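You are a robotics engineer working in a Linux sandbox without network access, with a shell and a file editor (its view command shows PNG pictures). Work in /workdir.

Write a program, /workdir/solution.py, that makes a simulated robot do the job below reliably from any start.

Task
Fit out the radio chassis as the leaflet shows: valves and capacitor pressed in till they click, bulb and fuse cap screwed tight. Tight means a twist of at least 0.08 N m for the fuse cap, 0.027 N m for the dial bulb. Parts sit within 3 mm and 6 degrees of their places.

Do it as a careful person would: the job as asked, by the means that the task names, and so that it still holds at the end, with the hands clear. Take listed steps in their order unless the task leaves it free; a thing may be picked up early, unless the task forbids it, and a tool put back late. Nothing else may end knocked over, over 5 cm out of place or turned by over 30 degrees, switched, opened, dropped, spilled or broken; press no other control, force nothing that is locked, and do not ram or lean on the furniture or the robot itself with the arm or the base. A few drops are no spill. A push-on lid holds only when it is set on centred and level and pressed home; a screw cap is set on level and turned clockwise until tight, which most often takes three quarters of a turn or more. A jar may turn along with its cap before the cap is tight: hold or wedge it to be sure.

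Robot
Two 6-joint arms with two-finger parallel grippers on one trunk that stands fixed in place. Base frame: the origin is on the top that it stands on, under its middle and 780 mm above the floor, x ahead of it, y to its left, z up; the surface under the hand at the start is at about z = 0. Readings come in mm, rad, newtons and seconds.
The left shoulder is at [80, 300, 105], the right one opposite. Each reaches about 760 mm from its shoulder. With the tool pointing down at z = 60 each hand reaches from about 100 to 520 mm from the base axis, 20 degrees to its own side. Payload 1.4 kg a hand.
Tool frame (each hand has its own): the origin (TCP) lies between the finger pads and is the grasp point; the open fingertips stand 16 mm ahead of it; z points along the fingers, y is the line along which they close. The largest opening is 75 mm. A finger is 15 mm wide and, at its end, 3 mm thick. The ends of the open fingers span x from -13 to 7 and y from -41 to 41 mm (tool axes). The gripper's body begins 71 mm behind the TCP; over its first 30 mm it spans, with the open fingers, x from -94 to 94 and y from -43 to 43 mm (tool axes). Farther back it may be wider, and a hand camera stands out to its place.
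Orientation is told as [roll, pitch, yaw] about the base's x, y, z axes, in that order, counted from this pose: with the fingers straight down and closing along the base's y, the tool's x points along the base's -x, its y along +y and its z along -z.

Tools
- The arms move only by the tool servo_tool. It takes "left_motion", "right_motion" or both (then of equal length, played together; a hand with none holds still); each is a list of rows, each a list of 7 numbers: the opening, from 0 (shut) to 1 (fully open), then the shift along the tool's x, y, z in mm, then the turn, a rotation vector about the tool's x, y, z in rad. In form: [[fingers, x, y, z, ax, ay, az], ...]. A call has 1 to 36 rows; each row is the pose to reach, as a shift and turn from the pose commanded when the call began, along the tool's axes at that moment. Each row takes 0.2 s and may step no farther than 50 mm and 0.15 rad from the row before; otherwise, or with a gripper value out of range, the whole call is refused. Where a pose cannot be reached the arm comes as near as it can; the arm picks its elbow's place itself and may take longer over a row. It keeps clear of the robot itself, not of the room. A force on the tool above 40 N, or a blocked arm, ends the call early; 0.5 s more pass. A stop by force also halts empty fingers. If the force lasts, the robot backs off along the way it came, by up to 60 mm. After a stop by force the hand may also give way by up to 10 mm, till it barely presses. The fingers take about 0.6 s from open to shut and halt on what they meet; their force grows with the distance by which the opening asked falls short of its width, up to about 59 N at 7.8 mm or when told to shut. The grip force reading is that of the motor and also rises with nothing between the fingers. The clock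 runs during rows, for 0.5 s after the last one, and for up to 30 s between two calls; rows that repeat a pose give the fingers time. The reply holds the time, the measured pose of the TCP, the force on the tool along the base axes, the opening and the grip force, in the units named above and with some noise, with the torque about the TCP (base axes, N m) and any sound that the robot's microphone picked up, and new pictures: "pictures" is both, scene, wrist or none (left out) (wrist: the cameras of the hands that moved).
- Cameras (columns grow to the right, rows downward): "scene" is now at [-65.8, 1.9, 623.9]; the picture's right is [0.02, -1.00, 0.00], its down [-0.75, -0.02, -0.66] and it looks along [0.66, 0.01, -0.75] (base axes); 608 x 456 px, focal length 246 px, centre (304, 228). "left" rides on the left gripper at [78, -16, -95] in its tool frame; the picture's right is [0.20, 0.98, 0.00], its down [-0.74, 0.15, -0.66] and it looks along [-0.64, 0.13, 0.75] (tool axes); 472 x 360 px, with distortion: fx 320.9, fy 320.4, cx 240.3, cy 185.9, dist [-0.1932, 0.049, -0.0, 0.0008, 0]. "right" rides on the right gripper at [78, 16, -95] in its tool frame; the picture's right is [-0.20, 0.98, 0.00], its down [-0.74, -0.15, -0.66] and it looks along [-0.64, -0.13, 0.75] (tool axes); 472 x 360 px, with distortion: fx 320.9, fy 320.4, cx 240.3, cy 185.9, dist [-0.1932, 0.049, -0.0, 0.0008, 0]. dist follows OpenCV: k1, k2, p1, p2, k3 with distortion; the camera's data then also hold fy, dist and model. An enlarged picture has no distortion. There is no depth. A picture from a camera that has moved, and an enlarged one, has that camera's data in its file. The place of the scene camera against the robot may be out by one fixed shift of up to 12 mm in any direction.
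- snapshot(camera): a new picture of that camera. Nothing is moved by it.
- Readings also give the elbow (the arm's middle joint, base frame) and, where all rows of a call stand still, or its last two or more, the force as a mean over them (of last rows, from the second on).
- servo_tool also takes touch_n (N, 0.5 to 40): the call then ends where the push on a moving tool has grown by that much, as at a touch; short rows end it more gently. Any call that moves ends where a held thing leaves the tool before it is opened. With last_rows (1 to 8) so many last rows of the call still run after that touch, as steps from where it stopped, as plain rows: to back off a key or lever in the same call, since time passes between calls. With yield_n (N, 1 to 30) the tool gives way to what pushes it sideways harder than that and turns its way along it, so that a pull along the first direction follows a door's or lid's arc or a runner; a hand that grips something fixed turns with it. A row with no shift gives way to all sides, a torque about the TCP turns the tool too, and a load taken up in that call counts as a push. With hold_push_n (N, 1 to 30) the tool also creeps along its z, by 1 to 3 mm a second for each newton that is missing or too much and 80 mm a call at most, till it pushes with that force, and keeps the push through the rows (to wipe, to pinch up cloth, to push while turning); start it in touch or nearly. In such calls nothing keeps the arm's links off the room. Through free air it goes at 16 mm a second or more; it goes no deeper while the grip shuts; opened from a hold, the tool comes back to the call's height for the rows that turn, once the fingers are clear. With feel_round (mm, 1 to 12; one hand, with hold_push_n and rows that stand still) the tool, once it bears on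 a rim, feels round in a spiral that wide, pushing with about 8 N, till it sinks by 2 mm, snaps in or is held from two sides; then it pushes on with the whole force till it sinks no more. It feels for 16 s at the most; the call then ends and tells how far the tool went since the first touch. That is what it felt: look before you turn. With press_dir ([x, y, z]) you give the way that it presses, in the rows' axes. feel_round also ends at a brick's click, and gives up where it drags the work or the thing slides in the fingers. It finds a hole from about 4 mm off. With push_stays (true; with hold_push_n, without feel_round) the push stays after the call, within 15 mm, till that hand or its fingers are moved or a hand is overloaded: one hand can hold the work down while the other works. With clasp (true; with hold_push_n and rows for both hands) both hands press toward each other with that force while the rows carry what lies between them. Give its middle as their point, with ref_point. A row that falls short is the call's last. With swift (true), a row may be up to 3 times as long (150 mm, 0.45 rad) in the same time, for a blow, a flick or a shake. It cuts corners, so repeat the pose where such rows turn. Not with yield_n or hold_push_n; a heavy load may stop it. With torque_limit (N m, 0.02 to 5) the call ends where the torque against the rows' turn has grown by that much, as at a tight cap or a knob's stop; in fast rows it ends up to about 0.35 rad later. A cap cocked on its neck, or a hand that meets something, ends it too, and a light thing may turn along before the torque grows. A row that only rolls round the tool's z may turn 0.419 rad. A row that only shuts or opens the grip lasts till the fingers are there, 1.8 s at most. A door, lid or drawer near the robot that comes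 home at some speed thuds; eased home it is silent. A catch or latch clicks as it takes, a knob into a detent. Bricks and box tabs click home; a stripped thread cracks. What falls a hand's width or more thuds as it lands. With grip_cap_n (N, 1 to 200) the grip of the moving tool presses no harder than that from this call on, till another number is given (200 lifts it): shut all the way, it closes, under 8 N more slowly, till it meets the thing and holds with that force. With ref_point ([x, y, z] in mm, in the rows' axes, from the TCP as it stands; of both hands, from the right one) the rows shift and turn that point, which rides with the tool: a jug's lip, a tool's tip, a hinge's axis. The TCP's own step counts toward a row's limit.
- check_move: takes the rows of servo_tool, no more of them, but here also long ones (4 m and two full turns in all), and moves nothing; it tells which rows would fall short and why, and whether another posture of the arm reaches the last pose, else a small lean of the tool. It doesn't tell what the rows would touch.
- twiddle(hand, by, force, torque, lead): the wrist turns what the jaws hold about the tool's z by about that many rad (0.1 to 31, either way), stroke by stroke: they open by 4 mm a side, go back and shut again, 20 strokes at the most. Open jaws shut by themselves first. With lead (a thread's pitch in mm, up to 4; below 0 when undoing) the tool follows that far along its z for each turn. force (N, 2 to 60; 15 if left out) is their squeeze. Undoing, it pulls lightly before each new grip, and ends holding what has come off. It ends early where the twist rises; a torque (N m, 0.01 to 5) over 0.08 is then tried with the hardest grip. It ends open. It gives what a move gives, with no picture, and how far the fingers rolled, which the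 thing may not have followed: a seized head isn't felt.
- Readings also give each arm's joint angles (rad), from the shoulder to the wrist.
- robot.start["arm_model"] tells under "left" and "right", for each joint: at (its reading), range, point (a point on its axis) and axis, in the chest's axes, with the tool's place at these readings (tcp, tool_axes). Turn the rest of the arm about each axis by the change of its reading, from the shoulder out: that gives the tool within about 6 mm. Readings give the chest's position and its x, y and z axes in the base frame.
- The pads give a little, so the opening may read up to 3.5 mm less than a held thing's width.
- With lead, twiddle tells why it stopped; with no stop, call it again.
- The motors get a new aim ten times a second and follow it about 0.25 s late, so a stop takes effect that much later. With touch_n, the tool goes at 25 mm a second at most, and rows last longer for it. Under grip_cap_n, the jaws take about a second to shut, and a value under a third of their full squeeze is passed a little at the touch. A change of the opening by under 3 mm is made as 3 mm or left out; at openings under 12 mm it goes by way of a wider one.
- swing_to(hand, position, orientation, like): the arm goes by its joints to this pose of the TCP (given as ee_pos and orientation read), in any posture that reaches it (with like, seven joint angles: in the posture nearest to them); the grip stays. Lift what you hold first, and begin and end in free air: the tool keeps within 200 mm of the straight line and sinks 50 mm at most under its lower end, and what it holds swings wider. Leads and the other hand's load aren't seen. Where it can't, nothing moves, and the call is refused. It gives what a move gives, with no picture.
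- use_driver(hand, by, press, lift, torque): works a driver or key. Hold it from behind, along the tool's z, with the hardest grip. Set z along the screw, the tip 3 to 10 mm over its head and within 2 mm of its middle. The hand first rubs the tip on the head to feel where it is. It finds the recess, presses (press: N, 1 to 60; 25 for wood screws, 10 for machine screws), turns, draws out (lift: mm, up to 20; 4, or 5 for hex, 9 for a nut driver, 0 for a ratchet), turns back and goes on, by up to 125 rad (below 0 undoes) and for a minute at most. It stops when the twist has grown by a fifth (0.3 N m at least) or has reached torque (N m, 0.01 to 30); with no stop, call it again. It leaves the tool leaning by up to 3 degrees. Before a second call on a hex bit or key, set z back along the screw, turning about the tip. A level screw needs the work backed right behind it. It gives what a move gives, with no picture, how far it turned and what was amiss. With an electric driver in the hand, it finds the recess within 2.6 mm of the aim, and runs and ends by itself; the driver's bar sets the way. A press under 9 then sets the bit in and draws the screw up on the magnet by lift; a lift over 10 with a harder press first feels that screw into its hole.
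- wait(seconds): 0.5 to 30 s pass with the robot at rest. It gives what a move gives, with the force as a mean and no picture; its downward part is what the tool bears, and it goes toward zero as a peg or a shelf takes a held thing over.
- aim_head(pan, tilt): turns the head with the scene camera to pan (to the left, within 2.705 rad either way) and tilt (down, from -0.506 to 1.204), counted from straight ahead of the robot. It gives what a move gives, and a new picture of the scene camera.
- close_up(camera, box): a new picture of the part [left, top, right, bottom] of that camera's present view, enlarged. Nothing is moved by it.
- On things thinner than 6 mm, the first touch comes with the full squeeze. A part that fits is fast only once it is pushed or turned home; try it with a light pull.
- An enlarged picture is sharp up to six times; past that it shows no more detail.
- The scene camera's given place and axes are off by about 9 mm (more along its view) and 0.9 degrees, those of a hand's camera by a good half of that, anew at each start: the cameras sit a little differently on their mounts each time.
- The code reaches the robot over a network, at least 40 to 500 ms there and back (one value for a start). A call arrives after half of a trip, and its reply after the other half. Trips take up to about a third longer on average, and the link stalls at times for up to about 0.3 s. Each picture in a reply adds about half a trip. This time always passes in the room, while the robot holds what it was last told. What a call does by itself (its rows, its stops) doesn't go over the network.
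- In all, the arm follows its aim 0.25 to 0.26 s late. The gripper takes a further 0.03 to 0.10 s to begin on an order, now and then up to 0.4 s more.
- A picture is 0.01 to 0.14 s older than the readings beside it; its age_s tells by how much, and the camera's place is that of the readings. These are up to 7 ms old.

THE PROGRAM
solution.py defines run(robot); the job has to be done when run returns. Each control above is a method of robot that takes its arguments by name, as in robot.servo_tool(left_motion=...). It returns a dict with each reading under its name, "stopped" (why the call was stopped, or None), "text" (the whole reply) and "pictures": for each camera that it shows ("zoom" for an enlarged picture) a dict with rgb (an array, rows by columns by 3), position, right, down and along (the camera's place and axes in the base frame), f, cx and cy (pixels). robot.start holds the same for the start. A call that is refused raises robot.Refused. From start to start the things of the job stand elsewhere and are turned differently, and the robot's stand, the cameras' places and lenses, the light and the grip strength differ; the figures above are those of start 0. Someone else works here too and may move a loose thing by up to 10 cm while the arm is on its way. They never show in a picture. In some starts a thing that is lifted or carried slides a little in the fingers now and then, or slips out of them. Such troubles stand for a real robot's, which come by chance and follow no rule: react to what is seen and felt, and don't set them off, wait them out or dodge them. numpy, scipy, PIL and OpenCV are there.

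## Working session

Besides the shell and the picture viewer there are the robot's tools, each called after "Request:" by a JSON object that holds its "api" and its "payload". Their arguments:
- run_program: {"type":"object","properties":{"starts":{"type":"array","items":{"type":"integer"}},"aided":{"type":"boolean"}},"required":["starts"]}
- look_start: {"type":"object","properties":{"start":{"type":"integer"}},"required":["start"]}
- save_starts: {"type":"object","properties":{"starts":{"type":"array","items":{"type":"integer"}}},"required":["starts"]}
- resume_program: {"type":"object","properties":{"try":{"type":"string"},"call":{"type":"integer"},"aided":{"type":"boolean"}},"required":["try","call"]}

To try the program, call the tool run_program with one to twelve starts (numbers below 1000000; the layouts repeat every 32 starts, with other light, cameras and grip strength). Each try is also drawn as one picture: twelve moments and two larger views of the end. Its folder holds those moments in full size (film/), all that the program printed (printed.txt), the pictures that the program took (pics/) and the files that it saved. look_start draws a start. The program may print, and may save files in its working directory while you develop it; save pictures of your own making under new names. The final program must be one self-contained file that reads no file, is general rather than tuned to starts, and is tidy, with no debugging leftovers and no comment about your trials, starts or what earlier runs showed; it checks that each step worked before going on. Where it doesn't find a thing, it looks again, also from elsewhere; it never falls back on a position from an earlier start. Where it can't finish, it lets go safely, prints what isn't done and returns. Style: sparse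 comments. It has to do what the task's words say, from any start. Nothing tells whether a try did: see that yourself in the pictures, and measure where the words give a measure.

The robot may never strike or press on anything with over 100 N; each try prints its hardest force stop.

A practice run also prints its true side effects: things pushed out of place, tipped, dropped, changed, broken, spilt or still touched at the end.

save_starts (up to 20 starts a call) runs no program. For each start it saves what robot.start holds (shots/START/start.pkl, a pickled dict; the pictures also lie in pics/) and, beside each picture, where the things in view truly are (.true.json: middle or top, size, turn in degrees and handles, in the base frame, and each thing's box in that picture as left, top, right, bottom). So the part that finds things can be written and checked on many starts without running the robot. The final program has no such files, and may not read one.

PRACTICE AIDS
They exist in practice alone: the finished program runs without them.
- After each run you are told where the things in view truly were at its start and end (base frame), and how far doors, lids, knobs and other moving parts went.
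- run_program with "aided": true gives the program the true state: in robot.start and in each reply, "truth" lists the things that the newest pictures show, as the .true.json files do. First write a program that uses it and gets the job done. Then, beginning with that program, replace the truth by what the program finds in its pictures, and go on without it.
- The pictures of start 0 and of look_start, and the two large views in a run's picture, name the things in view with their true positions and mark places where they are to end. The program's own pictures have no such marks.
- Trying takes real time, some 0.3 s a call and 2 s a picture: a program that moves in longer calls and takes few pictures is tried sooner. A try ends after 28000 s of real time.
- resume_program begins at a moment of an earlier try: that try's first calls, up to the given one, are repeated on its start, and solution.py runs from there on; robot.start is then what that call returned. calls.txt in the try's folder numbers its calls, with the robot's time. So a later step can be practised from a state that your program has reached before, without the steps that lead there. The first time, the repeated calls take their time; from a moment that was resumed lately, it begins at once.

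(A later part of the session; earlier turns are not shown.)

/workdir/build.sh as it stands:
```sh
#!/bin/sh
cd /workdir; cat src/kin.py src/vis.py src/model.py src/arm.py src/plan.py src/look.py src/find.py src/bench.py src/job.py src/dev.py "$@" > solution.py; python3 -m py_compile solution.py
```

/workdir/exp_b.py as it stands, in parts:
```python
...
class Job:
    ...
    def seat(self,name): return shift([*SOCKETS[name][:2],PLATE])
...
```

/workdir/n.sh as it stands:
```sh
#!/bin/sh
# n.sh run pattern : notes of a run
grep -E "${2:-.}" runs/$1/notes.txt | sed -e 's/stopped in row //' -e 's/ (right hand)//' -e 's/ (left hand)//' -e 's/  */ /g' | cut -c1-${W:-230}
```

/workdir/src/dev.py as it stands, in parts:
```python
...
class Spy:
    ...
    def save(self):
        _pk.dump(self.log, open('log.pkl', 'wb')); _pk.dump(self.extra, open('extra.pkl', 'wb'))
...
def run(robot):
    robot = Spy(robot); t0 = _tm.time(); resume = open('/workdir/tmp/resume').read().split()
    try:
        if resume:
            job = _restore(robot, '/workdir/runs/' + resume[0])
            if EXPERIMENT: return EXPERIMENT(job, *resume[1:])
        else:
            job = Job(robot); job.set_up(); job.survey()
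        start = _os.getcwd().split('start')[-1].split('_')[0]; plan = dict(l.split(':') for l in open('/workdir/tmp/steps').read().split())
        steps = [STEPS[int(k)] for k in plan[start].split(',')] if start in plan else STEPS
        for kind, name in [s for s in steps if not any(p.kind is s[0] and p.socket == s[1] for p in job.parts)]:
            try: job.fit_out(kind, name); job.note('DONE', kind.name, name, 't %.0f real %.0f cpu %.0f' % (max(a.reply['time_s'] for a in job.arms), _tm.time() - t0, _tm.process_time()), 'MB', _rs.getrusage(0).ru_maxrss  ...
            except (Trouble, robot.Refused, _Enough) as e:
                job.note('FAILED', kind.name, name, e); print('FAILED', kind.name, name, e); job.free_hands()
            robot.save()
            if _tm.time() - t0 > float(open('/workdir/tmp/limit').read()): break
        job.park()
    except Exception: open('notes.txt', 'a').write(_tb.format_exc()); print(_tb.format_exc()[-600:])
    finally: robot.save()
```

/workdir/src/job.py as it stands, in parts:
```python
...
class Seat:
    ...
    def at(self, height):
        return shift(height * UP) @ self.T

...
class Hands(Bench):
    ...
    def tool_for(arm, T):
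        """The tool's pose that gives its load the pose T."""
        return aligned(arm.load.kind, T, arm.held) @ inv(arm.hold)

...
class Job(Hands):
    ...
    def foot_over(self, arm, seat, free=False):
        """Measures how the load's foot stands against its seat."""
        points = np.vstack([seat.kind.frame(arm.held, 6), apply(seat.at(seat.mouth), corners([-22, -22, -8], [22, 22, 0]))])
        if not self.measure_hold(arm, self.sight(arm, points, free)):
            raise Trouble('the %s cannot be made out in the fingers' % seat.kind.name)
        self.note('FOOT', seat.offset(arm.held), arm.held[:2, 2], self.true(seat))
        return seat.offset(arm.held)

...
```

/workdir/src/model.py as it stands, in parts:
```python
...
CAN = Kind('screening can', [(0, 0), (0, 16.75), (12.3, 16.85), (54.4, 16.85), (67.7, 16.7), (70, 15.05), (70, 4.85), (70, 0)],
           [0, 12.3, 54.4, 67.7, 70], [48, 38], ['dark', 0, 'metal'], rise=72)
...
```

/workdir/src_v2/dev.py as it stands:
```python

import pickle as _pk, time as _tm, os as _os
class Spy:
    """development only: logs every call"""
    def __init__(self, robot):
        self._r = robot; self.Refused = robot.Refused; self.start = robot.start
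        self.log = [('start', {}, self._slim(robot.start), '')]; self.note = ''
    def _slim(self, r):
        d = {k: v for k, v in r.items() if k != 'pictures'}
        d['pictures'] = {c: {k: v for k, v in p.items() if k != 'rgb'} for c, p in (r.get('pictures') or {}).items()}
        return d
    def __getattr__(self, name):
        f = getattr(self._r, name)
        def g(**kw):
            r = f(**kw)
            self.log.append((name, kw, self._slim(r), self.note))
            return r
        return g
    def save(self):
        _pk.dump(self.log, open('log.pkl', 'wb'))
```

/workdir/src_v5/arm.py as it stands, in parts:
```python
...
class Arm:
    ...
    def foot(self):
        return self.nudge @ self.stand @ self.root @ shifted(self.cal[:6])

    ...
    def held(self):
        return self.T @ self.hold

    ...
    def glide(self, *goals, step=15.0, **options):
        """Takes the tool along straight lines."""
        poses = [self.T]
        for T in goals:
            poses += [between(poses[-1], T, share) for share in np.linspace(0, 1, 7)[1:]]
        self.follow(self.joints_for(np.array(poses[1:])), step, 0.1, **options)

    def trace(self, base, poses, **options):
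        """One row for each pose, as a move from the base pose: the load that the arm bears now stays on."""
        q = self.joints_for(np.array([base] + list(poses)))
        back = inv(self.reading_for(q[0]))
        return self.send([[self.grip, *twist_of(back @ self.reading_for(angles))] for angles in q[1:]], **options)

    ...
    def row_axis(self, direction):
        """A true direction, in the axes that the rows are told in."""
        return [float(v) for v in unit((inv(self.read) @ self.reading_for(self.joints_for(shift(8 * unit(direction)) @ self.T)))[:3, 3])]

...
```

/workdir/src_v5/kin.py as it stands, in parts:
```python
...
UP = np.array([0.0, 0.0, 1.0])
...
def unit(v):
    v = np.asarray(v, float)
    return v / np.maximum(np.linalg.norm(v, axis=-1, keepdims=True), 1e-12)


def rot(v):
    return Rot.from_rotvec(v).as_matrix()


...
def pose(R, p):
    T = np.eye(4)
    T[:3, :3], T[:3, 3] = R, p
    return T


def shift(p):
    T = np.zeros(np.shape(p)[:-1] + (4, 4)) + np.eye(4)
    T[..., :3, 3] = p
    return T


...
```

Request:
{"api": "run_program", "payload": {"starts": [35,36,39,40], "aided": true}}

```text
start 35: the program ran to its end; ended at 750 s after 461 calls; force stops 0; side effects: rad can0 is still touched; picture: runs/017_start35/film.png
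truly, at the start (base frame, mm): radio chassis middle [384.0, 20.0, 59.0], turned -90.0 degrees; screening can middle [390.0, 235.0, 44.0], turned -90.0 degrees; screening can middle [368.0, -199.0, 44.0], turned 169.0 degrees; silver coil middle [405.0, 357.0, 37.0], turned 137.0 degrees; copper coil middle [422.0, -288.0, 37.0], turned -19.0 degrees; fuse cartridge middle [276.0, -166.0, 27.0], turned -63.0 degrees; small valve middle [254.0, 193.0, 16.0], turned -139.0 degrees; small valve middle [574.0, 262.0, 11.0], turned -28.0 degrees; small valve middle [448.0, 319.0, 20.0], turned 10.0 degrees; large valve middle [465.0, 235.0, 55.0], turned -90.0 degrees; red valve middle [451.0, -177.0, 24.0], turned 100.0 degrees; blue capacitor middle [425.0, -344.0, 24.0], turned -149.0 degrees; fuse cap middle [352.0, -309.0, 24.0], turned -168.0 degrees; dial bulb middle [504.0, -310.0, 17.0], turned 61.0 degrees; rechargeable battery middle [300.0, -440.0, 25.0], turned -71.0 degrees; number wheel middle [505.0, -470.0, 52.0], turned to 0.0 degrees (shut 0.0, open 270.0)
truly, at the end (base frame, mm): radio chassis middle [384.0, 20.0, 59.0], turned -90.0 degrees; screening can middle [353.0, 144.0, 102.0], turned -114.0 degrees; screening can middle [219.0, 412.0, 35.0], turned -3.0 degrees; screening can middle [368.0, -199.0, 44.0], turned 169.0 degrees; silver coil middle [406.0, 357.0, 37.0], turned 137.0 degrees; copper coil middle [422.0, -288.0, 37.0], turned -19.0 degrees; fuse cartridge middle [276.0, -166.0, 27.0], turned -63.0 degrees; small valve middle [574.0, 262.0, 11.0], turned -28.0 degrees; small valve middle [449.0, 318.0, 20.0], turned 10.0 degrees; large valve middle [466.0, 235.0, 55.0], turned -90.0 degrees; red valve middle [451.0, -177.0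, 24.0], turned 100.0 degrees; blue capacitor middle [425.0, -344.0, 24.0], turned -149.0 degrees; fuse cap middle [352.0, -309.0, 24.0], turned -168.0 degrees; dial bulb middle [504.0, -311.0, 17.0], turned 61.0 degrees; radio board middle [390.0, 20.0, 9.0], turned -90.0 degrees; radio leaflet middle [605.0, 20.0, 133.0], turned -90.0 degrees
truly, parts that move: number wheel turns from 0 (shut) to 270 (open) degrees: 0 at the start, 0 to 0 on the way, 0 at the end; coin counter switch slides from 0 (shut) to 25 (open) mm: 0 at the start, 0 to 0 on the way, 0 at the end
728, in fit_out
    if self.advance(seat):
       ~~~~~~~~~~~~^^^^^^
  File "solution.py", line 1980, in _limited
    return _advance(self, seat)
  File "solution.py", line 1749, in advance
    if not self.insert(arm, seat):
           ~~~~~~~~~~~^^^^^^^^^^^
  File "solution.py", line 2001, in _saving_insert
    _save(self, 'insert'); return _insert(self, arm, seat)
                                  ~~~~~~~^^^^^^^^^^^^^^^^^
  File "solution.py", line 1832, in insert
    self.enter(arm, seat)
    ~~~~~~~~~~^^^^^^^^^^^
  File "solution.py", line 2058, in trials
    raise SystemError
SystemError

start 36: the program ran to its end; ended at 627 s after 449 calls; force stops 0; side effects: rad can2 is still touched; picture: runs/017_start36/film.png
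truly, at the start (base frame, mm): radio chassis middle [384.0, -80.0, 59.0], turned -90.0 degrees; screening can middle [390.0, 135.0, 44.0], turned -90.0 degrees; screening can middle [426.0, 291.0, 44.0], turned -146.0 degrees; screening can middle [360.0, -290.0, 44.0], turned 10.0 degrees; silver coil middle [372.0, 324.0, 28.0], turned 115.0 degrees; copper coil middle [218.0, -377.0, 28.0], turned -49.0 degrees; fuse cartridge middle [297.0, -289.0, 27.0], turned 116.0 degrees; small valve middle [253.0, 115.0, 15.0], turned -172.0 degrees; small valve middle [257.0, 252.0, 16.0], turned 142.0 degrees; small valve middle [281.0, 344.0, 11.0], turned -180.0 degrees; large valve middle [463.0, 115.0, 28.0], turned -77.0 degrees; red valve middle [465.0, -295.0, 49.0], turned -90.0 degrees; blue capacitor middle [475.0, -376.0, 24.0], turned 134.0 degrees; radio board middle [390.0, -80.0, 9.0], turned -90.0 degrees; rechargeable battery middle [300.0, -540.0, 25.0], turned -71.0 degrees; radio leaflet middle [605.0, -80.0, 133.0], turned -90.0 degrees
truly, at the end (base frame, mm): radio chassis middle [384.0, -80.0, 59.0], turned -90.0 degrees; screening can middle [390.0, 135.0, 44.0], turned -90.0 degrees; screening can middle [427.0, 291.0, 44.0], turned -146.0 degrees; screening can middle [354.0, -68.0, 102.0], turned 46.0 degrees; silver coil middle [372.0, 324.0, 28.0], turned 115.0 degrees; copper coil middle [218.0, -377.0, 28.0], turned -49.0 degrees; fuse cartridge middle [298.0, -289.0, 27.0], turned 116.0 degrees; small valve middle [252.0, 117.0, 15.0], turned 147.0 degrees; small valve middle [281.0, 344.0, 11.0], turned -180.0 degrees; large valve middle [463.0, 116.0, 28.0], turned -77.0 degrees; red valve middle [465.0, -295.0, 49.0], turned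 -90.0 degrees; blue capacitor middle [476.0, -376.0, 24.0], turned 134.0 degrees; radio board middle [390.0, -80.0, 9.0], turned -90.0 degrees; radio leaflet middle [605.0, -80.0, 133.0], turned -90.0 degrees
truly, parts that move: number wheel turns from 0 (shut) to 270 (open) degrees: 0 at the start, 0 to 0 on the way, 0 at the end; coin counter switch slides from 0 (shut) to 25 (open) mm: 0 at the start, 0 to 0 on the way, 0 at the end
728, in fit_out
    if self.advance(seat):
       ~~~~~~~~~~~~^^^^^^
  File "solution.py", line 1980, in _limited
    return _advance(self, seat)
  File "solution.py", line 1749, in advance
    if not self.insert(arm, seat):
           ~~~~~~~~~~~^^^^^^^^^^^
  File "solution.py", line 2001, in _saving_insert
    _save(self, 'insert'); return _insert(self, arm, seat)
                                  ~~~~~~~^^^^^^^^^^^^^^^^^
  File "solution.py", line 1832, in insert
    self.enter(arm, seat)
    ~~~~~~~~~~^^^^^^^^^^^
  File "solution.py", line 2058, in trials
    raise SystemError
SystemError

start 39: the program ran to its end; ended at 672 s after 452 calls; force stops 0; side effects: rad can2 is still touched; picture: runs/017_start39/film.png
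truly, at the start (base frame, mm): radio chassis middle [384.0, 20.0, 59.0], turned -90.0 degrees; screening can middle [374.0, 237.0, 44.0], turned 145.0 degrees; screening can middle [350.0, -195.0, 44.0], turned 105.0 degrees; silver coil middle [548.0, 345.0, 13.0], turned -134.0 degrees; copper coil middle [462.0, -386.0, 28.0], turned 78.0 degrees; fuse cartridge middle [292.0, -178.0, 27.0], turned -6.0 degrees; small valve middle [246.0, 136.0, 11.0], turned -159.0 degrees; small valve middle [327.0, 420.0, 11.0], turned 72.0 degrees; small valve middle [487.0, 452.0, 11.0], turned 72.0 degrees; large valve middle [465.0, 235.0, 55.0], turned -90.0 degrees; red valve middle [412.0, -194.0, 24.0], turned 160.0 degrees; blue capacitor middle [499.0, -303.0, 24.0], turned 108.0 degrees; fuse cap middle [353.0, -325.0, 24.0], turned 3.0 degrees; dial bulb middle [262.0, -382.0, 8.0], turned -113.0 degrees; rechargeable battery middle [300.0, -440.0, 25.0], turned -71.0 degrees; number wheel middle [505.0, -470.0, 52.0], turned to 0.0 degrees (shut 0.0, open 270.0)
truly, at the end (base frame, mm): radio chassis middle [384.0, 20.0, 59.0], turned -90.0 degrees; screening can middle [374.0, 237.0, 44.0], turned 145.0 degrees; screening can middle [196.0, 397.0, 35.0], turned 109.0 degrees; screening can middle [354.0, -79.0, 103.0], turned 117.0 degrees; silver coil middle [548.0, 345.0, 13.0], turned -134.0 degrees; copper coil middle [462.0, -386.0, 28.0], turned 78.0 degrees; fuse cartridge middle [292.0, -178.0, 27.0], turned -6.0 degrees; small valve middle [246.0, 136.0, 11.0], turned -159.0 degrees; small valve middle [327.0, 420.0, 11.0], turned 72.0 degrees; small valve middle [351.0, -79.0, 88.0], turned 16.0 degrees; large valve middle [465.0, 235.0, 55.0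], turned -90.0 degrees; red valve middle [412.0, -194.0, 24.0], turned 160.0 degrees; blue capacitor middle [500.0, -302.0, 24.0], turned 108.0 degrees; fuse cap middle [353.0, -325.0, 24.0], turned 3.0 degrees; dial bulb middle [262.0, -382.0, 8.0], turned -113.0 degrees; radio board middle [390.0, 20.0, 9.0], turned -90.0 degrees
truly, parts that move: number wheel turns from 0 (shut) to 270 (open) degrees: 0 at the start, 0 to 0 on the way, 0 at the end; coin counter switch slides from 0 (shut) to 25 (open) mm: 0 at the start, 0 to 0 on the way, 0 at the end
728, in fit_out
    if self.advance(seat):
       ~~~~~~~~~~~~^^^^^^
  File "solution.py", line 1980, in _limited
    return _advance(self, seat)
  File "solution.py", line 1749, in advance
    if not self.insert(arm, seat):
           ~~~~~~~~~~~^^^^^^^^^^^
  File "solution.py", line 2001, in _saving_insert
    _save(self, 'insert'); return _insert(self, arm, seat)
                                  ~~~~~~~^^^^^^^^^^^^^^^^^
  File "solution.py", line 1832, in insert
    self.enter(arm, seat)
    ~~~~~~~~~~^^^^^^^^^^^
  File "solution.py", line 2058, in trials
    raise SystemError
SystemError

start 40: the program ran to its end; ended at 637 s after 444 calls; force stops 0; side effects: rad can0 is still touched; picture: runs/017_start40/film.png
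truly, at the start (base frame, mm): radio chassis middle [384.0, 20.0, 59.0], turned -90.0 degrees; screening can middle [390.0, 235.0, 44.0], turned -90.0 degrees; screening can middle [254.0, 266.0, 35.0], turned -127.0 degrees; screening can middle [360.0, -191.0, 44.0], turned 92.0 degrees; silver coil middle [357.0, 426.0, 28.0], turned -115.0 degrees; copper coil middle [485.0, -313.0, 37.0], turned -175.0 degrees; fuse cartridge middle [291.0, -196.0, 27.0], turned -75.0 degrees; small valve middle [258.0, 118.0, 15.0], turned 155.0 degrees; small valve middle [238.0, 365.0, 11.0], turned -160.0 degrees; small valve middle [311.0, 390.0, 19.0], turned 4.0 degrees; large valve middle [465.0, 235.0, 55.0], turned -90.0 degrees; red valve middle [465.0, -195.0, 49.0], turned -90.0 degrees; blue capacitor middle [449.0, -392.0, 15.0], turned -36.0 degrees; fuse cap middle [290.0, -330.0, 24.0], turned -78.0 degrees; rechargeable battery middle [300.0, -440.0, 25.0], turned -71.0 degrees; number wheel middle [505.0, -470.0, 52.0], turned to 0.0 degrees (shut 0.0, open 270.0)
truly, at the end (base frame, mm): radio chassis middle [384.0, 20.0, 59.0], turned -90.0 degrees; screening can middle [351.0, 31.0, 102.0], turned -122.0 degrees; screening can middle [254.0, 266.0, 35.0], turned -127.0 degrees; screening can middle [360.0, -191.0, 44.0], turned 92.0 degrees; silver coil middle [357.0, 426.0, 28.0], turned -115.0 degrees; copper coil middle [485.0, -313.0, 37.0], turned -175.0 degrees; fuse cartridge middle [291.0, -196.0, 27.0], turned -75.0 degrees; small valve middle [257.0, 118.0, 15.0], turned 156.0 degrees; small valve middle [238.0, 365.0, 11.0], turned -160.0 degrees; small valve middle [350.0, 33.0, 88.0], turned 64.0 degrees; large valve middle [465.0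, 235.0, 55.0], turned -90.0 degrees; red valve middle [465.0, -195.0, 49.0], turned -90.0 degrees; blue capacitor middle [449.0, -392.0, 15.0], turned -36.0 degrees; fuse cap middle [290.0, -330.0, 24.0], turned -78.0 degrees; dial bulb middle [523.0, -328.0, 8.0], turned -13.0 degrees; radio board middle [390.0, 20.0, 9.0], turned -90.0 degrees
truly, parts that move: number wheel turns from 0 (shut) to 270 (open) degrees: 0 at the start, 0 to 0 on the way, 0 at the end; coin counter switch slides from 0 (shut) to 25 (open) mm: 0 at the start, 0 to 0 on the way, 0 at the end
728, in fit_out
    if self.advance(seat):
       ~~~~~~~~~~~~^^^^^^
  File "solution.py", line 1980, in _limited
    return _advance(self, seat)
  File "solution.py", line 1749, in advance
    if not self.insert(arm, seat):
           ~~~~~~~~~~~^^^^^^^^^^^
  File "solution.py", line 2001, in _saving_insert
    _save(self, 'insert'); return _insert(self, arm, seat)
                                  ~~~~~~~^^^^^^^^^^^^^^^^^
  File "solution.py", line 1832, in insert
    self.enter(arm, seat)
    ~~~~~~~~~~^^^^^^^^^^^
  File "solution.py", line 2058, in trials
    raise SystemError
SystemError
```

```bash
cd /workdir; cat runs/017_*/notes.txt | grep TRIAL | awk '{print $3,$4}' | sort | uniq -c; W=140 ./n.sh 017_start39 TRIAL | sort -k3,3 -s; W=140 ./n.sh 017_start35 TRIAL | sort -k3,3 -s
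```

```text
      8 cone3 IN
     12 cone3 out
     13 cone3t IN
      7 cone3t out
     14 cone4 IN
      6 cone4 out
     13 slide IN
      7 slide out
     12 stir6 IN
      8 stir6 out
175 TRIAL cone3 IN [ 0.48 -1.24 8.84] [-0.22 0.28 -0.02] [-0. -0.01] | F [2.7, 2.4, 5.9] M [-0.15, 0.06, -0.03] o 32.4 g 58 
235 TRIAL cone3 out [ 0.83 -0.7 8.86] [1.51 2.43 9.2 ] [-0. -0.02] | F [1.2, 0.3, 9.0] M [-0.14, 0.08, 0.0] o 32.4 g 58 
295 TRIAL cone3 IN [-0.87 -0.78 7.14] [-0.03 0.07 0.04] [-0.01 -0. ] | F [-3.7, -2.3, 4.2] M [-0.08, 0.06, 0.03] o 32.4 g 58 
355 TRIAL cone3 out [0.61 0.27 8.83] [1.13 1.65 9.05] [-0.01 -0.01] | F [-4.0, -1.8, -0.5] M [-0.06, -0.05, -0.01] o 32.4 g 58 
415 TRIAL cone3 out [-0.51 1.9 8.94] [0.59 2.21 9.1 ] [-0.02 -0. ] | F [3.0, 1.7, 4.9] M [-0.08, 0.09, 0.0] o 32.4 g 58 
199 TRIAL cone3t IN [ 0.41 -1.57 8.84] [-0.46 0.03 -0.11] [ 0. -0.] | F [0.6, 1.3, 4.3] M [-0.1, 0.13, -0.05] o 32.4 g 58 
259 TRIAL cone3t IN [ 0.89 -1.19 8.88] [-0.28 0.1 -0.11] [-0. -0.01] | F [-0.8, -1.5, 4.1] M [-0.06, 0.12, -0.02] o 32.4 g 58 
319 TRIAL cone3t IN [-0.52 -0.73 5.71] [-0.18 0.29 0.06] [-0.01 -0.01] | F [-2.0, -1.4, 4.8] M [-0.11, 0.09, -0.06] o 32.4 g 58 
379 TRIAL cone3t out [ 0.22 -0.68 8.86] [-0.11 1.72 9.04] [-0. -0.01] | F [-4.2, -1.4, 0.6] M [-0.03, -0.04, -0.05] o 32.4 g 58 
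439 TRIAL cone3t out [0.58 0.08 8.9 ] [2.28 2.62 9.14] [-0.02 -0.01] | F [-3.6, -2.0, 0.7] M [-0.03, -0.07, -0.07] o 32.4 g 58 
187 TRIAL cone4 IN [-0.69 0.58 7.47] [-0.65 0.44 -0.06] [-0.01 0. ] | F [2.1, 1.7, 5.2] M [-0.1, 0.16, 0.03] o 32.4 g 58 
247 TRIAL cone4 out [-1.18 1.28 8.89] [-0.63 3.67 9.1 ] [-0. -0.01] | F [3.5, 1.7, 6.7] M [-0.13, 0.18, 0.04] o 32.4 g 58 
307 TRIAL cone4 IN [-0.79 0.04 5.89] [-0.19 0.45 -0.02] [-0. -0.01] | F [-4.7, -3.9, 1.9] M [0.01, 0.02, 0.04] o 32.4 g 58 
367 TRIAL cone4 IN [-0.45 -0.66 6.19] [-0.16 0.2 -0.05] [-0.01 0. ] | F [-4.6, -3.4, -1.7] M [0.04, -0.04, -0.02] o 32.4 g 58 
427 TRIAL cone4 IN [-0.69 -0.63 6.28] [-0.64 0.41 -0.18] [0. 0.] | F [-3.1, -1.1, 2.9] M [-0.1, 0.06, -0.04] o 32.4 g 57 
163 TRIAL slide IN [-0.68 -0.83 7.65] [ 0.12 -0.27 0.07] [-0.02 -0. ] | F [1.4, 0.3, 9.5] M [-0.18, 0.13, -0.02] o 32.4 g 58 
223 TRIAL slide IN [-1.68 0.09 7.98] [ 0.01 -0.8 0.05] [-0.02 -0. ] | F [-4.3, -2.4, 1.8] M [-0.03, -0.04, -0.03] o 32.4 g 57 
283 TRIAL slide out [-0.55 -2.33 8.28] [-0.42 -1.83 8.65] [ 0. -0.01] | F [-1.6, -1.9, 6.8] M [-0.08, 0.18, 0.04] o 32.4 g 58 
343 TRIAL slide IN [-1.02 0.53 8.6 ] [ 0.11 -0.31 0.64] [-0.01 0. ] | F [-5.5, -2.6, -2.3] M [0.0, -0.04, 0.02] o 32.4 g 57 
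403 TRIAL slide out [ 0.09 -2.58 8.75] [ 0.37 -1.85 8.99] [-0.01 -0.01] | F [-2.7, -3.2, 5.7] M [-0.01, 0.08, 0.03] o 32.4 g 58 
211 TRIAL stir6 out [ 0.17 -0.73 8.91] [ 2.13 -0.27 9.1 ] [-0.02 -0. ] | F [-1.2, -1.7, 1.6] M [-0.01, -0.01, 0.0] o 32.4 g 58 
271 TRIAL stir6 out [0.52 0.63 8.89] [0.69 0.65 9.07] [-0.01 -0. ] | F [-1.0, -0.6, 4.3] M [-0.09, 0.07, -0.01] o 32.4 g 58 
331 TRIAL stir6 IN [-0.6 -0.67 6.8 ] [ 0.06 -0.4 -0.07] [-0.01 -0. ] | F [-2.2, -0.9, 4.0] M [-0.09, 0.07, 0.01] o 32.4 g 58 
391 TRIAL stir6 IN [-0.02 -0.26 5.88] [ 0.09 -0.58 -0.05] [-0.01 -0.01] | F [-4.0, -3.0, 0.9] M [0.02, 0.05, 0.01] o 32.4 g 58 
451 TRIAL stir6 out [ 1.13 -0.76 8.82] [ 2.97 -1.11 8.94] [-0.01 0. ] | F [-3.2, -2.0, 0.1] M [-0.02, -0.04, -0.01] o 32.4 g 58 
184 TRIAL cone3 out [ 1.14 -0.12 8.63] [3.27 2.19 8.72] [-0.01 0. ] | F [-2.1, 2.2, 0.9] M [-0.09, 0.0, -0.04] o 32.5 g 53 
244 TRIAL cone3 out [ 0.65 -0.5 8.61] [1.59 0.05 8.64] [-0.01 -0. ] | F [0.0, 0.0, 3.3] M [0.06, 0.06, 0.01] o 32.5 g 54 
304 TRIAL cone3 IN [-0.35 0.58 8.5 ] [ 0.6 -0.02 -0.46] [-0.01 0. ] | F [0.3, -1.3, 8.3] M [0.09, 0.2, -0.04] o 32.5 g 54 
364 TRIAL cone3 IN [0.58 1.29 8.6 ] [ 0.54 0.18 -0.56] [-0. 0.01] | F [-0.7, 1.3, 4.4] M [0.07, 0.15, -0.04] o 32.5 g 53 
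424 TRIAL cone3 IN [-0.67 0.62 6.31] [ 0.43 -0.47 -0.43] [-0. 0.01] | F [-4.1, 2.2, -1.0] M [-0.05, -0.03, -0.03] o 32.4 g 53 
208 TRIAL cone3t out [ 0.68 -1.64 8.61] [3.12 0.85 8.67] [-0.01 0. ] | F [1.8, 0.1, 4.9] M [0.0, 0.14, -0.04] o 32.5 g 53 
268 TRIAL cone3t IN [-1.28 -1.77 8.71] [ 0.26 -0.38 -0.39] [-0.01 0. ] | F [-1.5, 1.5, 8.1] M [0.03, 0.2, -0.03] o 32.5 g 53 
328 TRIAL cone3t IN [-0.38 -0.22 5.07] [ 0.4 -0.2 -0.51] [-0. -0.] | F [-3.5, 0.8, 5.7] M [0.03, 0.09, -0.02] o 32.5 g 53 
388 TRIAL cone3t IN [-1.31 1.37 8.5 ] [ 0.49 -0.19 -0.48] [0. 0.] | F [-2.8, 2.4, 1.1] M [0.01, -0.01, -0.1] o 32.5 g 53 
448 TRIAL cone3t IN [ 0.2 -0.62 8.53] [ 0.28 0.46 -0.56] [0. 0.] | F [2.2, -1.8, 3.3] M [-0.01, 0.09, -0.04] o 32.4 g 53 
196 TRIAL cone4 out [ 0.9 -0.03 8.57] [ 1.3 -0.09 8.72] [-0. 0.01] | F [0.5, 1.2, 1.6] M [-0.03, 0.04, -0.01] o 32.5 g 53 
256 TRIAL cone4 IN [-1.07 0.8 8.6 ] [ 0.36 -0.44 -0.51] [-0. 0.] | F [2.0, -1.2, 8.1] M [0.09, 0.23, 0.02] o 32.5 g 53 
316 TRIAL cone4 IN [-0.49 1.36 8.54] [ 0.59 -0.02 -0.5 ] [-0.01 0.01] | F [2.0, -1.5, 8.3] M [0.17, 0.19, 0.0] o 32.5 g 53 
376 TRIAL cone4 IN [-2.35 0.26 8.53] [ 0.4 -0.47 -0.4 ] [-0.01 -0. ] | F [-2.9, 2.0, 1.9] M [0.03, 0.01, 0.0] o 32.5 g 53 
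436 TRIAL cone4 IN [-0.28 -0.53 6.88] [ 0.49 -0.43 -0.54] [-0. 0.] | F [-3.5, 3.0, -1.8] M [-0.07, -0.02, -0.06] o 32.4 g 53 
172 TRIAL slide IN [-2.55 -0.61 8.53] [0.22 0.42 0.14] [-0.01 0. ] | F [-0.6, -0.9, 1.0] M [0.05, -0.01, -0.02] o 32.5 g 54 
232 TRIAL slide IN [-1.94 0.01 9.08] [ 0.04 -0.47 0.51] [-0. -0.] | F [-0.7, -0.6, 0.6] M [0.05, 0.02, 0.03] o 32.5 g 53 
292 TRIAL slide IN [-0.28 0.06 7.52] [ 0.05 0.62 -0.48] [ 0. -0.] | F [1.7, -1.8, 5.9] M [0.03, 0.04, 0.02] o 32.5 g 53 
352 TRIAL slide IN [-1.28 0.61 7.92] [ 0.53 -0.36 -0.35] [-0.01 0. ] | F [-4.7, 1.5, 3.9] M [0.02, 0.07, 0.01] o 32.5 g 54 
412 TRIAL slide out [-2.39 -1.47 8.92] [-1.68 -0.82 8.49] [-0. -0.] | F [2.8, -1.9, 5.4] M [0.14, 0.07, 0.02] o 32.4 g 54 
220 TRIAL stir6 IN [-0.07 -0.47 5.13] [ 0.11 -0.78 -0.53] [-0. 0.] | F [-1.0, 0.8, 3.1] M [0.03, 0.1, -0.01] o 32.5 g 53 
280 TRIAL stir6 out [1.04 0.09 8.54] [ 0.14 -1.9 8.68] [-0. 0.01] | F [1.1, -0.8, 8.4] M [0.13, 0.22, 0.0] o 32.5 g 53 
340 TRIAL stir6 IN [0.45 0.98 9.07] [-0.01 -0.82 -0.5 ] [-0. 0.] | F [1.3, -1.2, 6.2] M [0.12, 0.18, 0.0] o 32.5 g 53 
400 TRIAL stir6 IN [-0.9 0.93 8.52] [ 0.51 -0.41 -0.48] [-0. 0.] | F [-3.9, 2.1, 4.5] M [0.0, 0.11, -0.01] o 32.5 g 53 
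460 TRIAL stir6 IN [-0.36 -0.33 7.82] [ 0.31 -0.52 -0.52] [-0. -0.] | F [0.2, 0.6, 3.9] M [-0.01, 0.09, 0.01] o 32.4 g 53 
```

```bash
cd /workdir && cat > exp9.py <<'E'
_enter = Job.enter
def spiral(arm, foot, centre, w0, w1, lean, twist, drop, rows=32, per=8, **opt):
    T, steps = arm.T, np.arange(rows)
    size, angles = np.interp(steps, [0, 3, rows - 6, rows - 1], [0.3 * w0, w0, w1, 0]), arm.looks + steps * 2 * np.pi / per
    ways = size[:, None] * np.c_[np.cos(angles), np.sin(angles), 0 * angles]
    turns = rot(lean * np.cross(UP, ways) + np.outer(twist * np.sin(steps * np.pi / 3) * size / w1, UP))
    down = np.outer(np.linspace(0, drop, rows), -UP)
    arm.trace(T, [pose(R, foot - w + d + np.multiply(centre, [1, 1, 0])) @ shift(-foot) @ T for R, w, d in zip(turns, ways, down)], **opt)
def trials(self, arm, seat):
    if seat.kind is not CAN: return _enter(self, arm, seat)
    rng = np.random.default_rng(1)
    self.foot_over(arm, seat, True)
    arm.glide(self.tool_for(arm, seat.at(seat.rest + seat.kind.rise - 4)), step=5)
    for k in range(30):
        mode = ['light', 'lightcone', 'widecone', 'pushcone', 'peck', 'twist'][k % 6]
        arm.glide(self.tool_for(arm, seat.at(seat.mouth + 9)), step=8)
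        self.foot_over(arm, seat, True)
        a = rng.uniform(0, 6.28); lean = shift(0.5 * np.array([np.cos(a), np.sin(a), 0]))
        arm.glide(self.tool_for(arm, seat.at(seat.mouth + 4.5) @ lean), step=3)
        arm.glide(self.tool_for(arm, seat.at(seat.mouth + 2) @ lean), step=3)
        first = self.foot_over(arm, seat); P = arm.held[:3, 3]; h = first[2] - 8.6
        if mode == 'light': spiral(arm, P, -first, 1.8, 3.5, 0, 0, h + 4.5)
        if mode == 'lightcone': spiral(arm, P, -first, 1.8, 3.5, 0.012, 0.08, h + 4.5)
        if mode == 'widecone': spiral(arm, P, -first, 3, 5.5, 0.011, 0.08, h + 4.5)
        if mode == 'twist': spiral(arm, P, -first, 1.5, 2.5, 0.0, 0.12, h + 4.5)
        if mode == 'pushcone':
            inward = unit((arm.foot[:3, 3] - P) * [1, 1, 0])
            spiral(arm, P, 1.5 * inward, 4, 5, 0.011, 0.08, 0, hold_push_n=1, press_dir=arm.row_axis(-UP))
        if mode == 'peck':
            T = arm.T; c = -first * [1, 1, 0]
            arm.trace(T, [shift(c + z * UP) @ T for z in (2, 4, 4, 3, 2, 1, 0, -1, -2, -3, -4, -5, -6)])
        last = self.foot_over(arm, seat)
        self.note('TRIAL', mode, 'IN' if last[2] < 7.3 else 'out', first, last, arm.held[:2, 2], arm=arm)
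        arm.glide(shift((12 - last[2]) * UP) @ arm.T, step=4)
        self.robot.save()
    raise SystemExit
Job.enter = trials
E
sed -i 's/    except Exception: open/    except SystemExit: pass\n    except Exception: open/' src/dev.py; ./build.sh exp9.py
```

```text
(no output)
```

Request:
{"api": "run_program", "payload": {"starts": [35,36,39,40], "aided": false}}

```text
start 35: the program ran to its end; ended at 755 s after 492 calls; force stops 0; side effects: rad can0 is still touched; picture: runs/018_start35/film.png
truly, at the start (base frame, mm): radio chassis middle [384.0, 20.0, 59.0], turned -90.0 degrees; screening can middle [390.0, 235.0, 44.0], turned -90.0 degrees; screening can middle [368.0, -199.0, 44.0], turned 169.0 degrees; silver coil middle [405.0, 357.0, 37.0], turned 137.0 degrees; copper coil middle [422.0, -288.0, 37.0], turned -19.0 degrees; fuse cartridge middle [276.0, -166.0, 27.0], turned -63.0 degrees; small valve middle [254.0, 193.0, 16.0], turned -139.0 degrees; small valve middle [574.0, 262.0, 11.0], turned -28.0 degrees; small valve middle [448.0, 319.0, 20.0], turned 10.0 degrees; large valve middle [465.0, 235.0, 55.0], turned -90.0 degrees; red valve middle [451.0, -177.0, 24.0], turned 100.0 degrees; blue capacitor middle [425.0, -344.0, 24.0], turned -149.0 degrees; fuse cap middle [352.0, -309.0, 24.0], turned -168.0 degrees; dial bulb middle [504.0, -310.0, 17.0], turned 61.0 degrees; rechargeable battery middle [300.0, -440.0, 25.0], turned -71.0 degrees; number wheel middle [505.0, -470.0, 52.0], turned to 0.0 degrees (shut 0.0, open 270.0)
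truly, at the end (base frame, mm): radio chassis middle [384.0, 20.0, 59.0], turned -90.0 degrees; screening can middle [352.0, 144.0, 104.0], turned -115.0 degrees; screening can middle [219.0, 412.0, 35.0], turned -3.0 degrees; screening can middle [368.0, -199.0, 44.0], turned 169.0 degrees; silver coil middle [405.0, 357.0, 37.0], turned 137.0 degrees; copper coil middle [422.0, -288.0, 37.0], turned -19.0 degrees; fuse cartridge middle [276.0, -166.0, 27.0], turned -63.0 degrees; small valve middle [574.0, 262.0, 11.0], turned -28.0 degrees; small valve middle [448.0, 319.0, 20.0], turned 10.0 degrees; large valve middle [465.0, 235.0, 55.0], turned -90.0 degrees; red valve middle [451.0, -177.0, 24.0], turned 100.0 degrees; blue capacitor middle [425.0, -344.0, 24.0], turned -149.0 degrees; fuse cap middle [352.0, -309.0, 24.0], turned -168.0 degrees; dial bulb middle [504.0, -310.0, 17.0], turned 61.0 degrees; radio board middle [390.0, 20.0, 9.0], turned -90.0 degrees; radio leaflet middle [605.0, 20.0, 133.0], turned -90.0 degrees
truly, parts that move: number wheel turns from 0 (shut) to 270 (open) degrees: 0 at the start, 0 to 0 on the way, 0 at the end; coin counter switch slides from 0 (shut) to 25 (open) mm: 0 at the start, 0 to 0 on the way, 0 at the end

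start 36: the program ran to its end; ended at 629 s after 479 calls; force stops 0; side effects: rad can2 is still touched; picture: runs/018_start36/film.png
truly, at the start (base frame, mm): radio chassis middle [384.0, -80.0, 59.0], turned -90.0 degrees; screening can middle [390.0, 135.0, 44.0], turned -90.0 degrees; screening can middle [426.0, 291.0, 44.0], turned -146.0 degrees; screening can middle [360.0, -290.0, 44.0], turned 10.0 degrees; silver coil middle [372.0, 324.0, 28.0], turned 115.0 degrees; copper coil middle [218.0, -377.0, 28.0], turned -49.0 degrees; fuse cartridge middle [297.0, -289.0, 27.0], turned 116.0 degrees; small valve middle [253.0, 115.0, 15.0], turned -172.0 degrees; small valve middle [257.0, 252.0, 16.0], turned 142.0 degrees; small valve middle [281.0, 344.0, 11.0], turned -180.0 degrees; large valve middle [463.0, 115.0, 28.0], turned -77.0 degrees; red valve middle [465.0, -295.0, 49.0], turned -90.0 degrees; blue capacitor middle [475.0, -376.0, 24.0], turned 134.0 degrees; radio board middle [390.0, -80.0, 9.0], turned -90.0 degrees; rechargeable battery middle [300.0, -540.0, 25.0], turned -71.0 degrees; radio leaflet middle [605.0, -80.0, 133.0], turned -90.0 degrees
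truly, at the end (base frame, mm): radio chassis middle [384.0, -80.0, 59.0], turned -90.0 degrees; screening can middle [390.0, 135.0, 44.0], turned -90.0 degrees; screening can middle [426.0, 291.0, 44.0], turned -146.0 degrees; screening can middle [353.0, -66.0, 101.0], turned 47.0 degrees; silver coil middle [372.0, 324.0, 28.0], turned 115.0 degrees; copper coil middle [218.0, -377.0, 28.0], turned -49.0 degrees; fuse cartridge middle [297.0, -289.0, 27.0], turned 116.0 degrees; small valve middle [252.0, 117.0, 15.0], turned 148.0 degrees; small valve middle [281.0, 344.0, 11.0], turned -180.0 degrees; large valve middle [463.0, 116.0, 28.0], turned -77.0 degrees; red valve middle [465.0, -295.0, 49.0], turned -90.0 degrees; blue capacitor middle [476.0, -376.0, 24.0], turned 134.0 degrees; radio board middle [390.0, -80.0, 9.0], turned -90.0 degrees; radio leaflet middle [605.0, -80.0, 133.0], turned -90.0 degrees
truly, parts that move: number wheel turns from 0 (shut) to 270 (open) degrees: 0 at the start, 0 to 0 on the way, 0 at the end; coin counter switch slides from 0 (shut) to 25 (open) mm: 0 at the start, 0 to 0 on the way, 0 at the end

start 39: the program ran to its end; ended at 673 s after 482 calls; force stops 0; side effects: rad can2 is still touched; picture: runs/018_start39/film.png
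truly, at the start (base frame, mm): radio chassis middle [384.0, 20.0, 59.0], turned -90.0 degrees; screening can middle [374.0, 237.0, 44.0], turned 145.0 degrees; screening can middle [350.0, -195.0, 44.0], turned 105.0 degrees; silver coil middle [548.0, 345.0, 13.0], turned -134.0 degrees; copper coil middle [462.0, -386.0, 28.0], turned 78.0 degrees; fuse cartridge middle [292.0, -178.0, 27.0], turned -6.0 degrees; small valve middle [246.0, 136.0, 11.0], turned -159.0 degrees; small valve middle [327.0, 420.0, 11.0], turned 72.0 degrees; small valve middle [487.0, 452.0, 11.0], turned 72.0 degrees; large valve middle [465.0, 235.0, 55.0], turned -90.0 degrees; red valve middle [412.0, -194.0, 24.0], turned 160.0 degrees; blue capacitor middle [499.0, -303.0, 24.0], turned 108.0 degrees; fuse cap middle [353.0, -325.0, 24.0], turned 3.0 degrees; dial bulb middle [262.0, -382.0, 8.0], turned -113.0 degrees; rechargeable battery middle [300.0, -440.0, 25.0], turned -71.0 degrees; number wheel middle [505.0, -470.0, 52.0], turned to 0.0 degrees (shut 0.0, open 270.0)
truly, at the end (base frame, mm): radio chassis middle [384.0, 20.0, 59.0], turned -90.0 degrees; screening can middle [374.0, 237.0, 44.0], turned 145.0 degrees; screening can middle [196.0, 397.0, 35.0], turned 109.0 degrees; screening can middle [353.0, -77.0, 101.0], turned 116.0 degrees; silver coil middle [548.0, 345.0, 13.0], turned -134.0 degrees; copper coil middle [462.0, -386.0, 28.0], turned 78.0 degrees; fuse cartridge middle [292.0, -178.0, 27.0], turned -6.0 degrees; small valve middle [246.0, 136.0, 11.0], turned -159.0 degrees; small valve middle [327.0, 420.0, 11.0], turned 72.0 degrees; small valve middle [350.0, -79.0, 88.0], turned 16.0 degrees; large valve middle [465.0, 235.0, 55.0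], turned -90.0 degrees; red valve middle [412.0, -194.0, 24.0], turned 160.0 degrees; blue capacitor middle [500.0, -302.0, 24.0], turned 108.0 degrees; fuse cap middle [353.0, -325.0, 24.0], turned 3.0 degrees; dial bulb middle [262.0, -382.0, 8.0], turned -113.0 degrees; radio board middle [390.0, 20.0, 9.0], turned -90.0 degrees
truly, parts that move: number wheel turns from 0 (shut) to 270 (open) degrees: 0 at the start, 0 to 0 on the way, 0 at the end; coin counter switch slides from 0 (shut) to 25 (open) mm: 0 at the start, 0 to 0 on the way, 0 at the end

start 40: the program ran to its end; ended at 643 s after 474 calls; force stops 0; side effects: rad can0 is still touched; picture: runs/018_start40/film.png
truly, at the start (base frame, mm): radio chassis middle [384.0, 20.0, 59.0], turned -90.0 degrees; screening can middle [390.0, 235.0, 44.0], turned -90.0 degrees; screening can middle [254.0, 266.0, 35.0], turned -127.0 degrees; screening can middle [360.0, -191.0, 44.0], turned 92.0 degrees; silver coil middle [357.0, 426.0, 28.0], turned -115.0 degrees; copper coil middle [485.0, -313.0, 37.0], turned -175.0 degrees; fuse cartridge middle [291.0, -196.0, 27.0], turned -75.0 degrees; small valve middle [258.0, 118.0, 15.0], turned 155.0 degrees; small valve middle [238.0, 365.0, 11.0], turned -160.0 degrees; small valve middle [311.0, 390.0, 19.0], turned 4.0 degrees; large valve middle [465.0, 235.0, 55.0], turned -90.0 degrees; red valve middle [465.0, -195.0, 49.0], turned -90.0 degrees; blue capacitor middle [449.0, -392.0, 15.0], turned -36.0 degrees; fuse cap middle [290.0, -330.0, 24.0], turned -78.0 degrees; rechargeable battery middle [300.0, -440.0, 25.0], turned -71.0 degrees; number wheel middle [505.0, -470.0, 52.0], turned to 0.0 degrees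 (shut 0.0, open 270.0)
truly, at the end (base frame, mm): radio chassis middle [384.0, 20.0, 59.0], turned -90.0 degrees; screening can middle [353.0, 31.0, 101.0], turned -120.0 degrees; screening can middle [254.0, 266.0, 35.0], turned -127.0 degrees; screening can middle [360.0, -191.0, 44.0], turned 92.0 degrees; silver coil middle [357.0, 426.0, 28.0], turned -115.0 degrees; copper coil middle [485.0, -313.0, 37.0], turned -175.0 degrees; fuse cartridge middle [291.0, -196.0, 27.0], turned -75.0 degrees; small valve middle [257.0, 118.0, 15.0], turned 156.0 degrees; small valve middle [238.0, 365.0, 11.0], turned -160.0 degrees; small valve middle [350.0, 33.0, 88.0], turned 80.0 degrees; large valve middle [465.0, 235.0, 55.0], turned -90.0 degrees; red valve middle [465.0, -195.0, 49.0], turned -90.0 degrees; blue capacitor middle [449.0, -392.0, 15.0], turned -36.0 degrees; fuse cap middle [290.0, -330.0, 24.0], turned -78.0 degrees; dial bulb middle [523.0, -328.0, 8.0], turned -13.0 degrees; radio board middle [390.0, 20.0, 9.0], turned -90.0 degrees
truly, parts that move: number wheel turns from 0 (shut) to 270 (open) degrees: 0 at the start, 0 to 0 on the way, 0 at the end; coin counter switch slides from 0 (shut) to 25 (open) mm: 0 at the start, 0 to 0 on the way, 0 at the end
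```

```bash
cd /workdir; cat runs/018_*/notes.txt | grep TRIAL | awk '{print $3,$4}' | sort | uniq -c; cat runs/018_*/notes.txt | grep TRIAL | grep -E 'out' | sed 's/  */ /g' | cut -d'|' -f1 | cut -d' ' -f3- | sort | cut -c1-70; echo; cat runs/018_*/notes.txt | grep 'TRIAL widecone IN' | sed 's/  */ /g' | cut -d'|' -f1 | cut -d' ' -f3- | cut -c1-70 | head
```

```text
      7 light IN
     13 light out
      7 lightcone IN
     13 lightcone out
      7 peck IN
     13 peck out
     12 pushcone IN
      8 pushcone out
      3 twist IN
     17 twist out
     18 widecone IN
      2 widecone out
light out [ 0.07 -0.03 10.54] [ 1.47 -1.72 8.93] [-0.01 0.01] 
light out [ 0.09 -0.37 11.33] [-0.87 2.55 9.3 ] [-0.01 -0.01] 
light out [ 0.39 0.47 11.34] [ 2.67 -1.44 8.93] [-0.02 0. ] 
light out [ 0.41 -1.67 9.97] [1.8 2.11 9.3 ] [-0.02 -0.01] 
light out [ 0.48 -0.12 10.14] [ 0.44 -0.7 8.76] [-0.01 0.01] 
light out [-0.01 0.11 9.42] [ 2.29 -1.96 8.84] [-0.01 0.01] 
light out [-0.18 -1.46 9.35] [3.11 0.91 9.09] [-0.01 -0.01] 
light out [-0.25 -0.21 9.13] [2.82 1.6 9.3 ] [-0.02 -0.02] 
light out [-0.3 0.02 9.31] [ 1.65 -1.87 9.09] [-0.01 0.02] 
light out [-0.64 -1.07 10.53] [1.54 1.36 9.21] [-0.02 -0.01] 
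light out [-1.17 0.95 9.72] [ 3.32 -1.85 8.93] [-0.01 0.01] 
light out [-1.22 0.64 9.49] [ 2.04 -1.9 9.02] [-0.01 0.01] 
light out [0.63 0.33 9.2 ] [2.07 1.7 9.04] [-0.02 -0. ] 
lightcone out [ 0.17 -0.25 10.08] [2.19 2.4 9.04] [-0.01 -0.01] 
lightcone out [ 0.29 -0.84 11.19] [3.29 1.35 9.12] [-0.02 -0.01] 
lightcone out [ 0.83 -0.18 9.66] [ 1.06 -2.5 9.05] [-0.01 0.01] 
lightcone out [-0.18 -1.34 9.55] [1.11 1.19 9.03] [-0.01 0. ] 
lightcone out [-0.33 -1.41 9.51] [ 0.68 -0.08 8.98] [-0.01 -0.01] 
lightcone out [-0.34 0.24 9.66] [2.43 0.77 9.09] [-0.02 0. ] 
lightcone out [-0.4 -0.4 11.05] [1.95 0.14 9.12] [-0.01 -0.01] 
lightcone out [-0.45 -1.07 10.85] [2.02 0.49 8.97] [-0.01 0. ] 
lightcone out [-0.52 -0.54 10.61] [1.24 2.93 9.07] [ 0. -0.01] 
lightcone out [-0.52 1.56 10.3 ] [ 0.03 -1.43 8.93] [-0. 0.01] 
lightcone out [-0.81 0.77 9.47] [ 2.66 -1.05 8.81] [-0.01 0.01] 
lightcone out [-1.33 -0.79 11.03] [-0.1 -0.62 8.95] [-0. -0.01] 
lightcone out [0.32 0.02 9.8 ] [ 0.24 -0.64 8.84] [-0.01 0.01] 
peck out [ 0.39 -0.82 8.83] [ 1.42 -0.03 8.81] [0. 0.] 
peck out [ 0.42 0.55 11.41] [0.7 0.31 8.84] [-0. 0.01] 
peck out [ 0.96 0.32 11.93] [-0.11 0.4 9.04] [-0. -0.] 
peck out [-0.35 -0.25 9.34] [ 0.14 -0.66 8.92] [-0.01 0.01] 
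peck out [-0.36 0.21 9.36] [0.93 1.13 9.23] [-0.01 -0.01] 
peck out [-0.53 -0.67 9.02] [0.24 1. 8.91] [-0. -0.] 
peck out [-0.55 -0.32 8.37] [ 0.57 -0.58 9.09] [-0.01 -0.01] 
peck out [-1.11 0.14 11.2 ] [-0.46 0.69 8.97] [-0. -0.] 
peck out [-1.12 0.96 8.69] [ 0.86 -0.87 8.82] [0. 0.] 
peck out [-1.19 -0.74 9.42] [1.73 0.79 8.98] [-0. -0.] 
peck out [-1.39 0.26 9.56] [1.61 0.17 8.66] [-0. -0.] 
peck out [-2.04 -0.86 8.68] [0.51 0.86 9. ] [-0.01 -0. ] 
peck out [0.76 0.25 8.85] [ 0.2 -0.18 8.79] [ 0. -0.] 
pushcone out [ 0.04 -0.14 10.97] [ 0.19 -1.61 8.88] [0. 0.] 
pushcone out [ 0.43 -0.33 9.72] [0.88 0.36 9.97] [-0.01 -0.01] 
pushcone out [ 0.66 -0.84 10.44] [-0.33 -1.54 8.89] [-0. -0.] 
pushcone out [-0.08 -0.01 10.9 ] [-0.88 -1.12 8.29] [-0. 0.] 
pushcone out [-0.55 0.07 11.25] [-1.41 -0.61 8.01] [-0. -0.01] 
pushcone out [-1.09 -0.58 8.95] [-2.85 -1.54 9.74] [-0. -0.] 
pushcone out [0. 0.96 9.65] [0.1 1.12 8.91] [-0.01 0. ] 
pushcone out [0.62 0.2 9.05] [-2.13 -1.95 8.78] [-0. -0.] 
twist out [ 0.11 0.53 11.08] [ 1.23 -1.22 8.89] [-0.01 0.02] 
twist out [ 0.4 -0.13 9.9 ] [ 2.4 -2.07 9. ] [-0.02 0.02] 
twist out [ 0.58 -0.47 9.95] [ 3.21 -1.83 9.07] [-0.03 0.01] 
twist out [ 1.01 -0.14 11.02] [ 3.07 -0.71 8.89] [-0.02 0.01] 
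twist out [-0.09 -0.57 8.86] [0.36 1.74 9.24] [-0.02 -0.01] 
twist out [-0.33 0.52 7.96] [ 2.61 -2.29 8.92] [-0.01 0.01] 
twist out [-0.4 0.32 10.03] [ 1.68 -3.19 9.03] [-0.01 0.01] 
twist out [-0.47 -0.7 10.42] [3.02 1.01 9.08] [-0.01 -0. ] 
twist out [-0.5 -0.4 9.43] [3.01 1.64 9.09] [-0.02 -0. ] 
twist out [-0.57 0.01 9.47] [2.34 0.71 9.23] [-0.02 -0. ] 
twist out [-0.62 0.02 12. ] [1.05 0.3 9.18] [-0.01 -0.01] 
twist out [-0.69 -1.8 8.69] [2.01 2.55 9.07] [-0.01 -0.01] 
twist out [-1.01 -0.02 12.06] [2.44 1.64 9.15] [-0.02 -0.01] 
twist out [-1.22 -0.95 9.63] [3.06 0.72 9.03] [-0.01 -0.02] 
twist out [-1.27 0.09 9.08] [3.43 1.01 9.19] [-0.02 -0.01] 
twist out [-1.72 0.12 10.23] [2.51 2.72 9.03] [-0.02 -0.01] 
twist out [0.36 0.16 8.76] [ 2.39 -2.15 8.87] [-0.01 0.01] 
widecone out [ 0.22 -0.93 9.53] [ 1.94 -0.39 9.01] [-0.01 -0.01] 
widecone out [-0.6 0.7 9.24] [-0.52 -1.85 8.77] [-0. 0.01] 

widecone IN [-0.44 -0.28 9.49] [0.23 0.11 3.51] [-0. 0.] 
widecone IN [-0.34 0.08 9.74] [0.3 0.13 5.22] [-0.01 -0. ] 
widecone IN [-0.03 1.09 11.45] [-0.37 -0.24 3.88] [ 0. -0.] 
widecone IN [-0.48 0.06 8.13] [ 0.05 -0.34 4.36] [ 0. -0.01] 
widecone IN [-0.55 -0.26 9.69] [-0.22 -0.4 3.26] [ 0. -0.] 
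widecone IN [-1.56 -1.1 10.83] [-0.2 -0.29 3.94] [ 0. -0.] 
widecone IN [-0.45 -0.39 10.41] [-0.45 -0.06 3.97] [-0.01 0.01] 
widecone IN [-0.81 -1.18 9.41] [-0.37 -0.08 4.92] [0. 0.] 
widecone IN [-0.59 -0.29 7.74] [-0.78 0.03 5.38] [0. 0.] 
widecone IN [-0.39 0.03 11.32] [-0.41 0.46 3.11] [0. 0.] 
```

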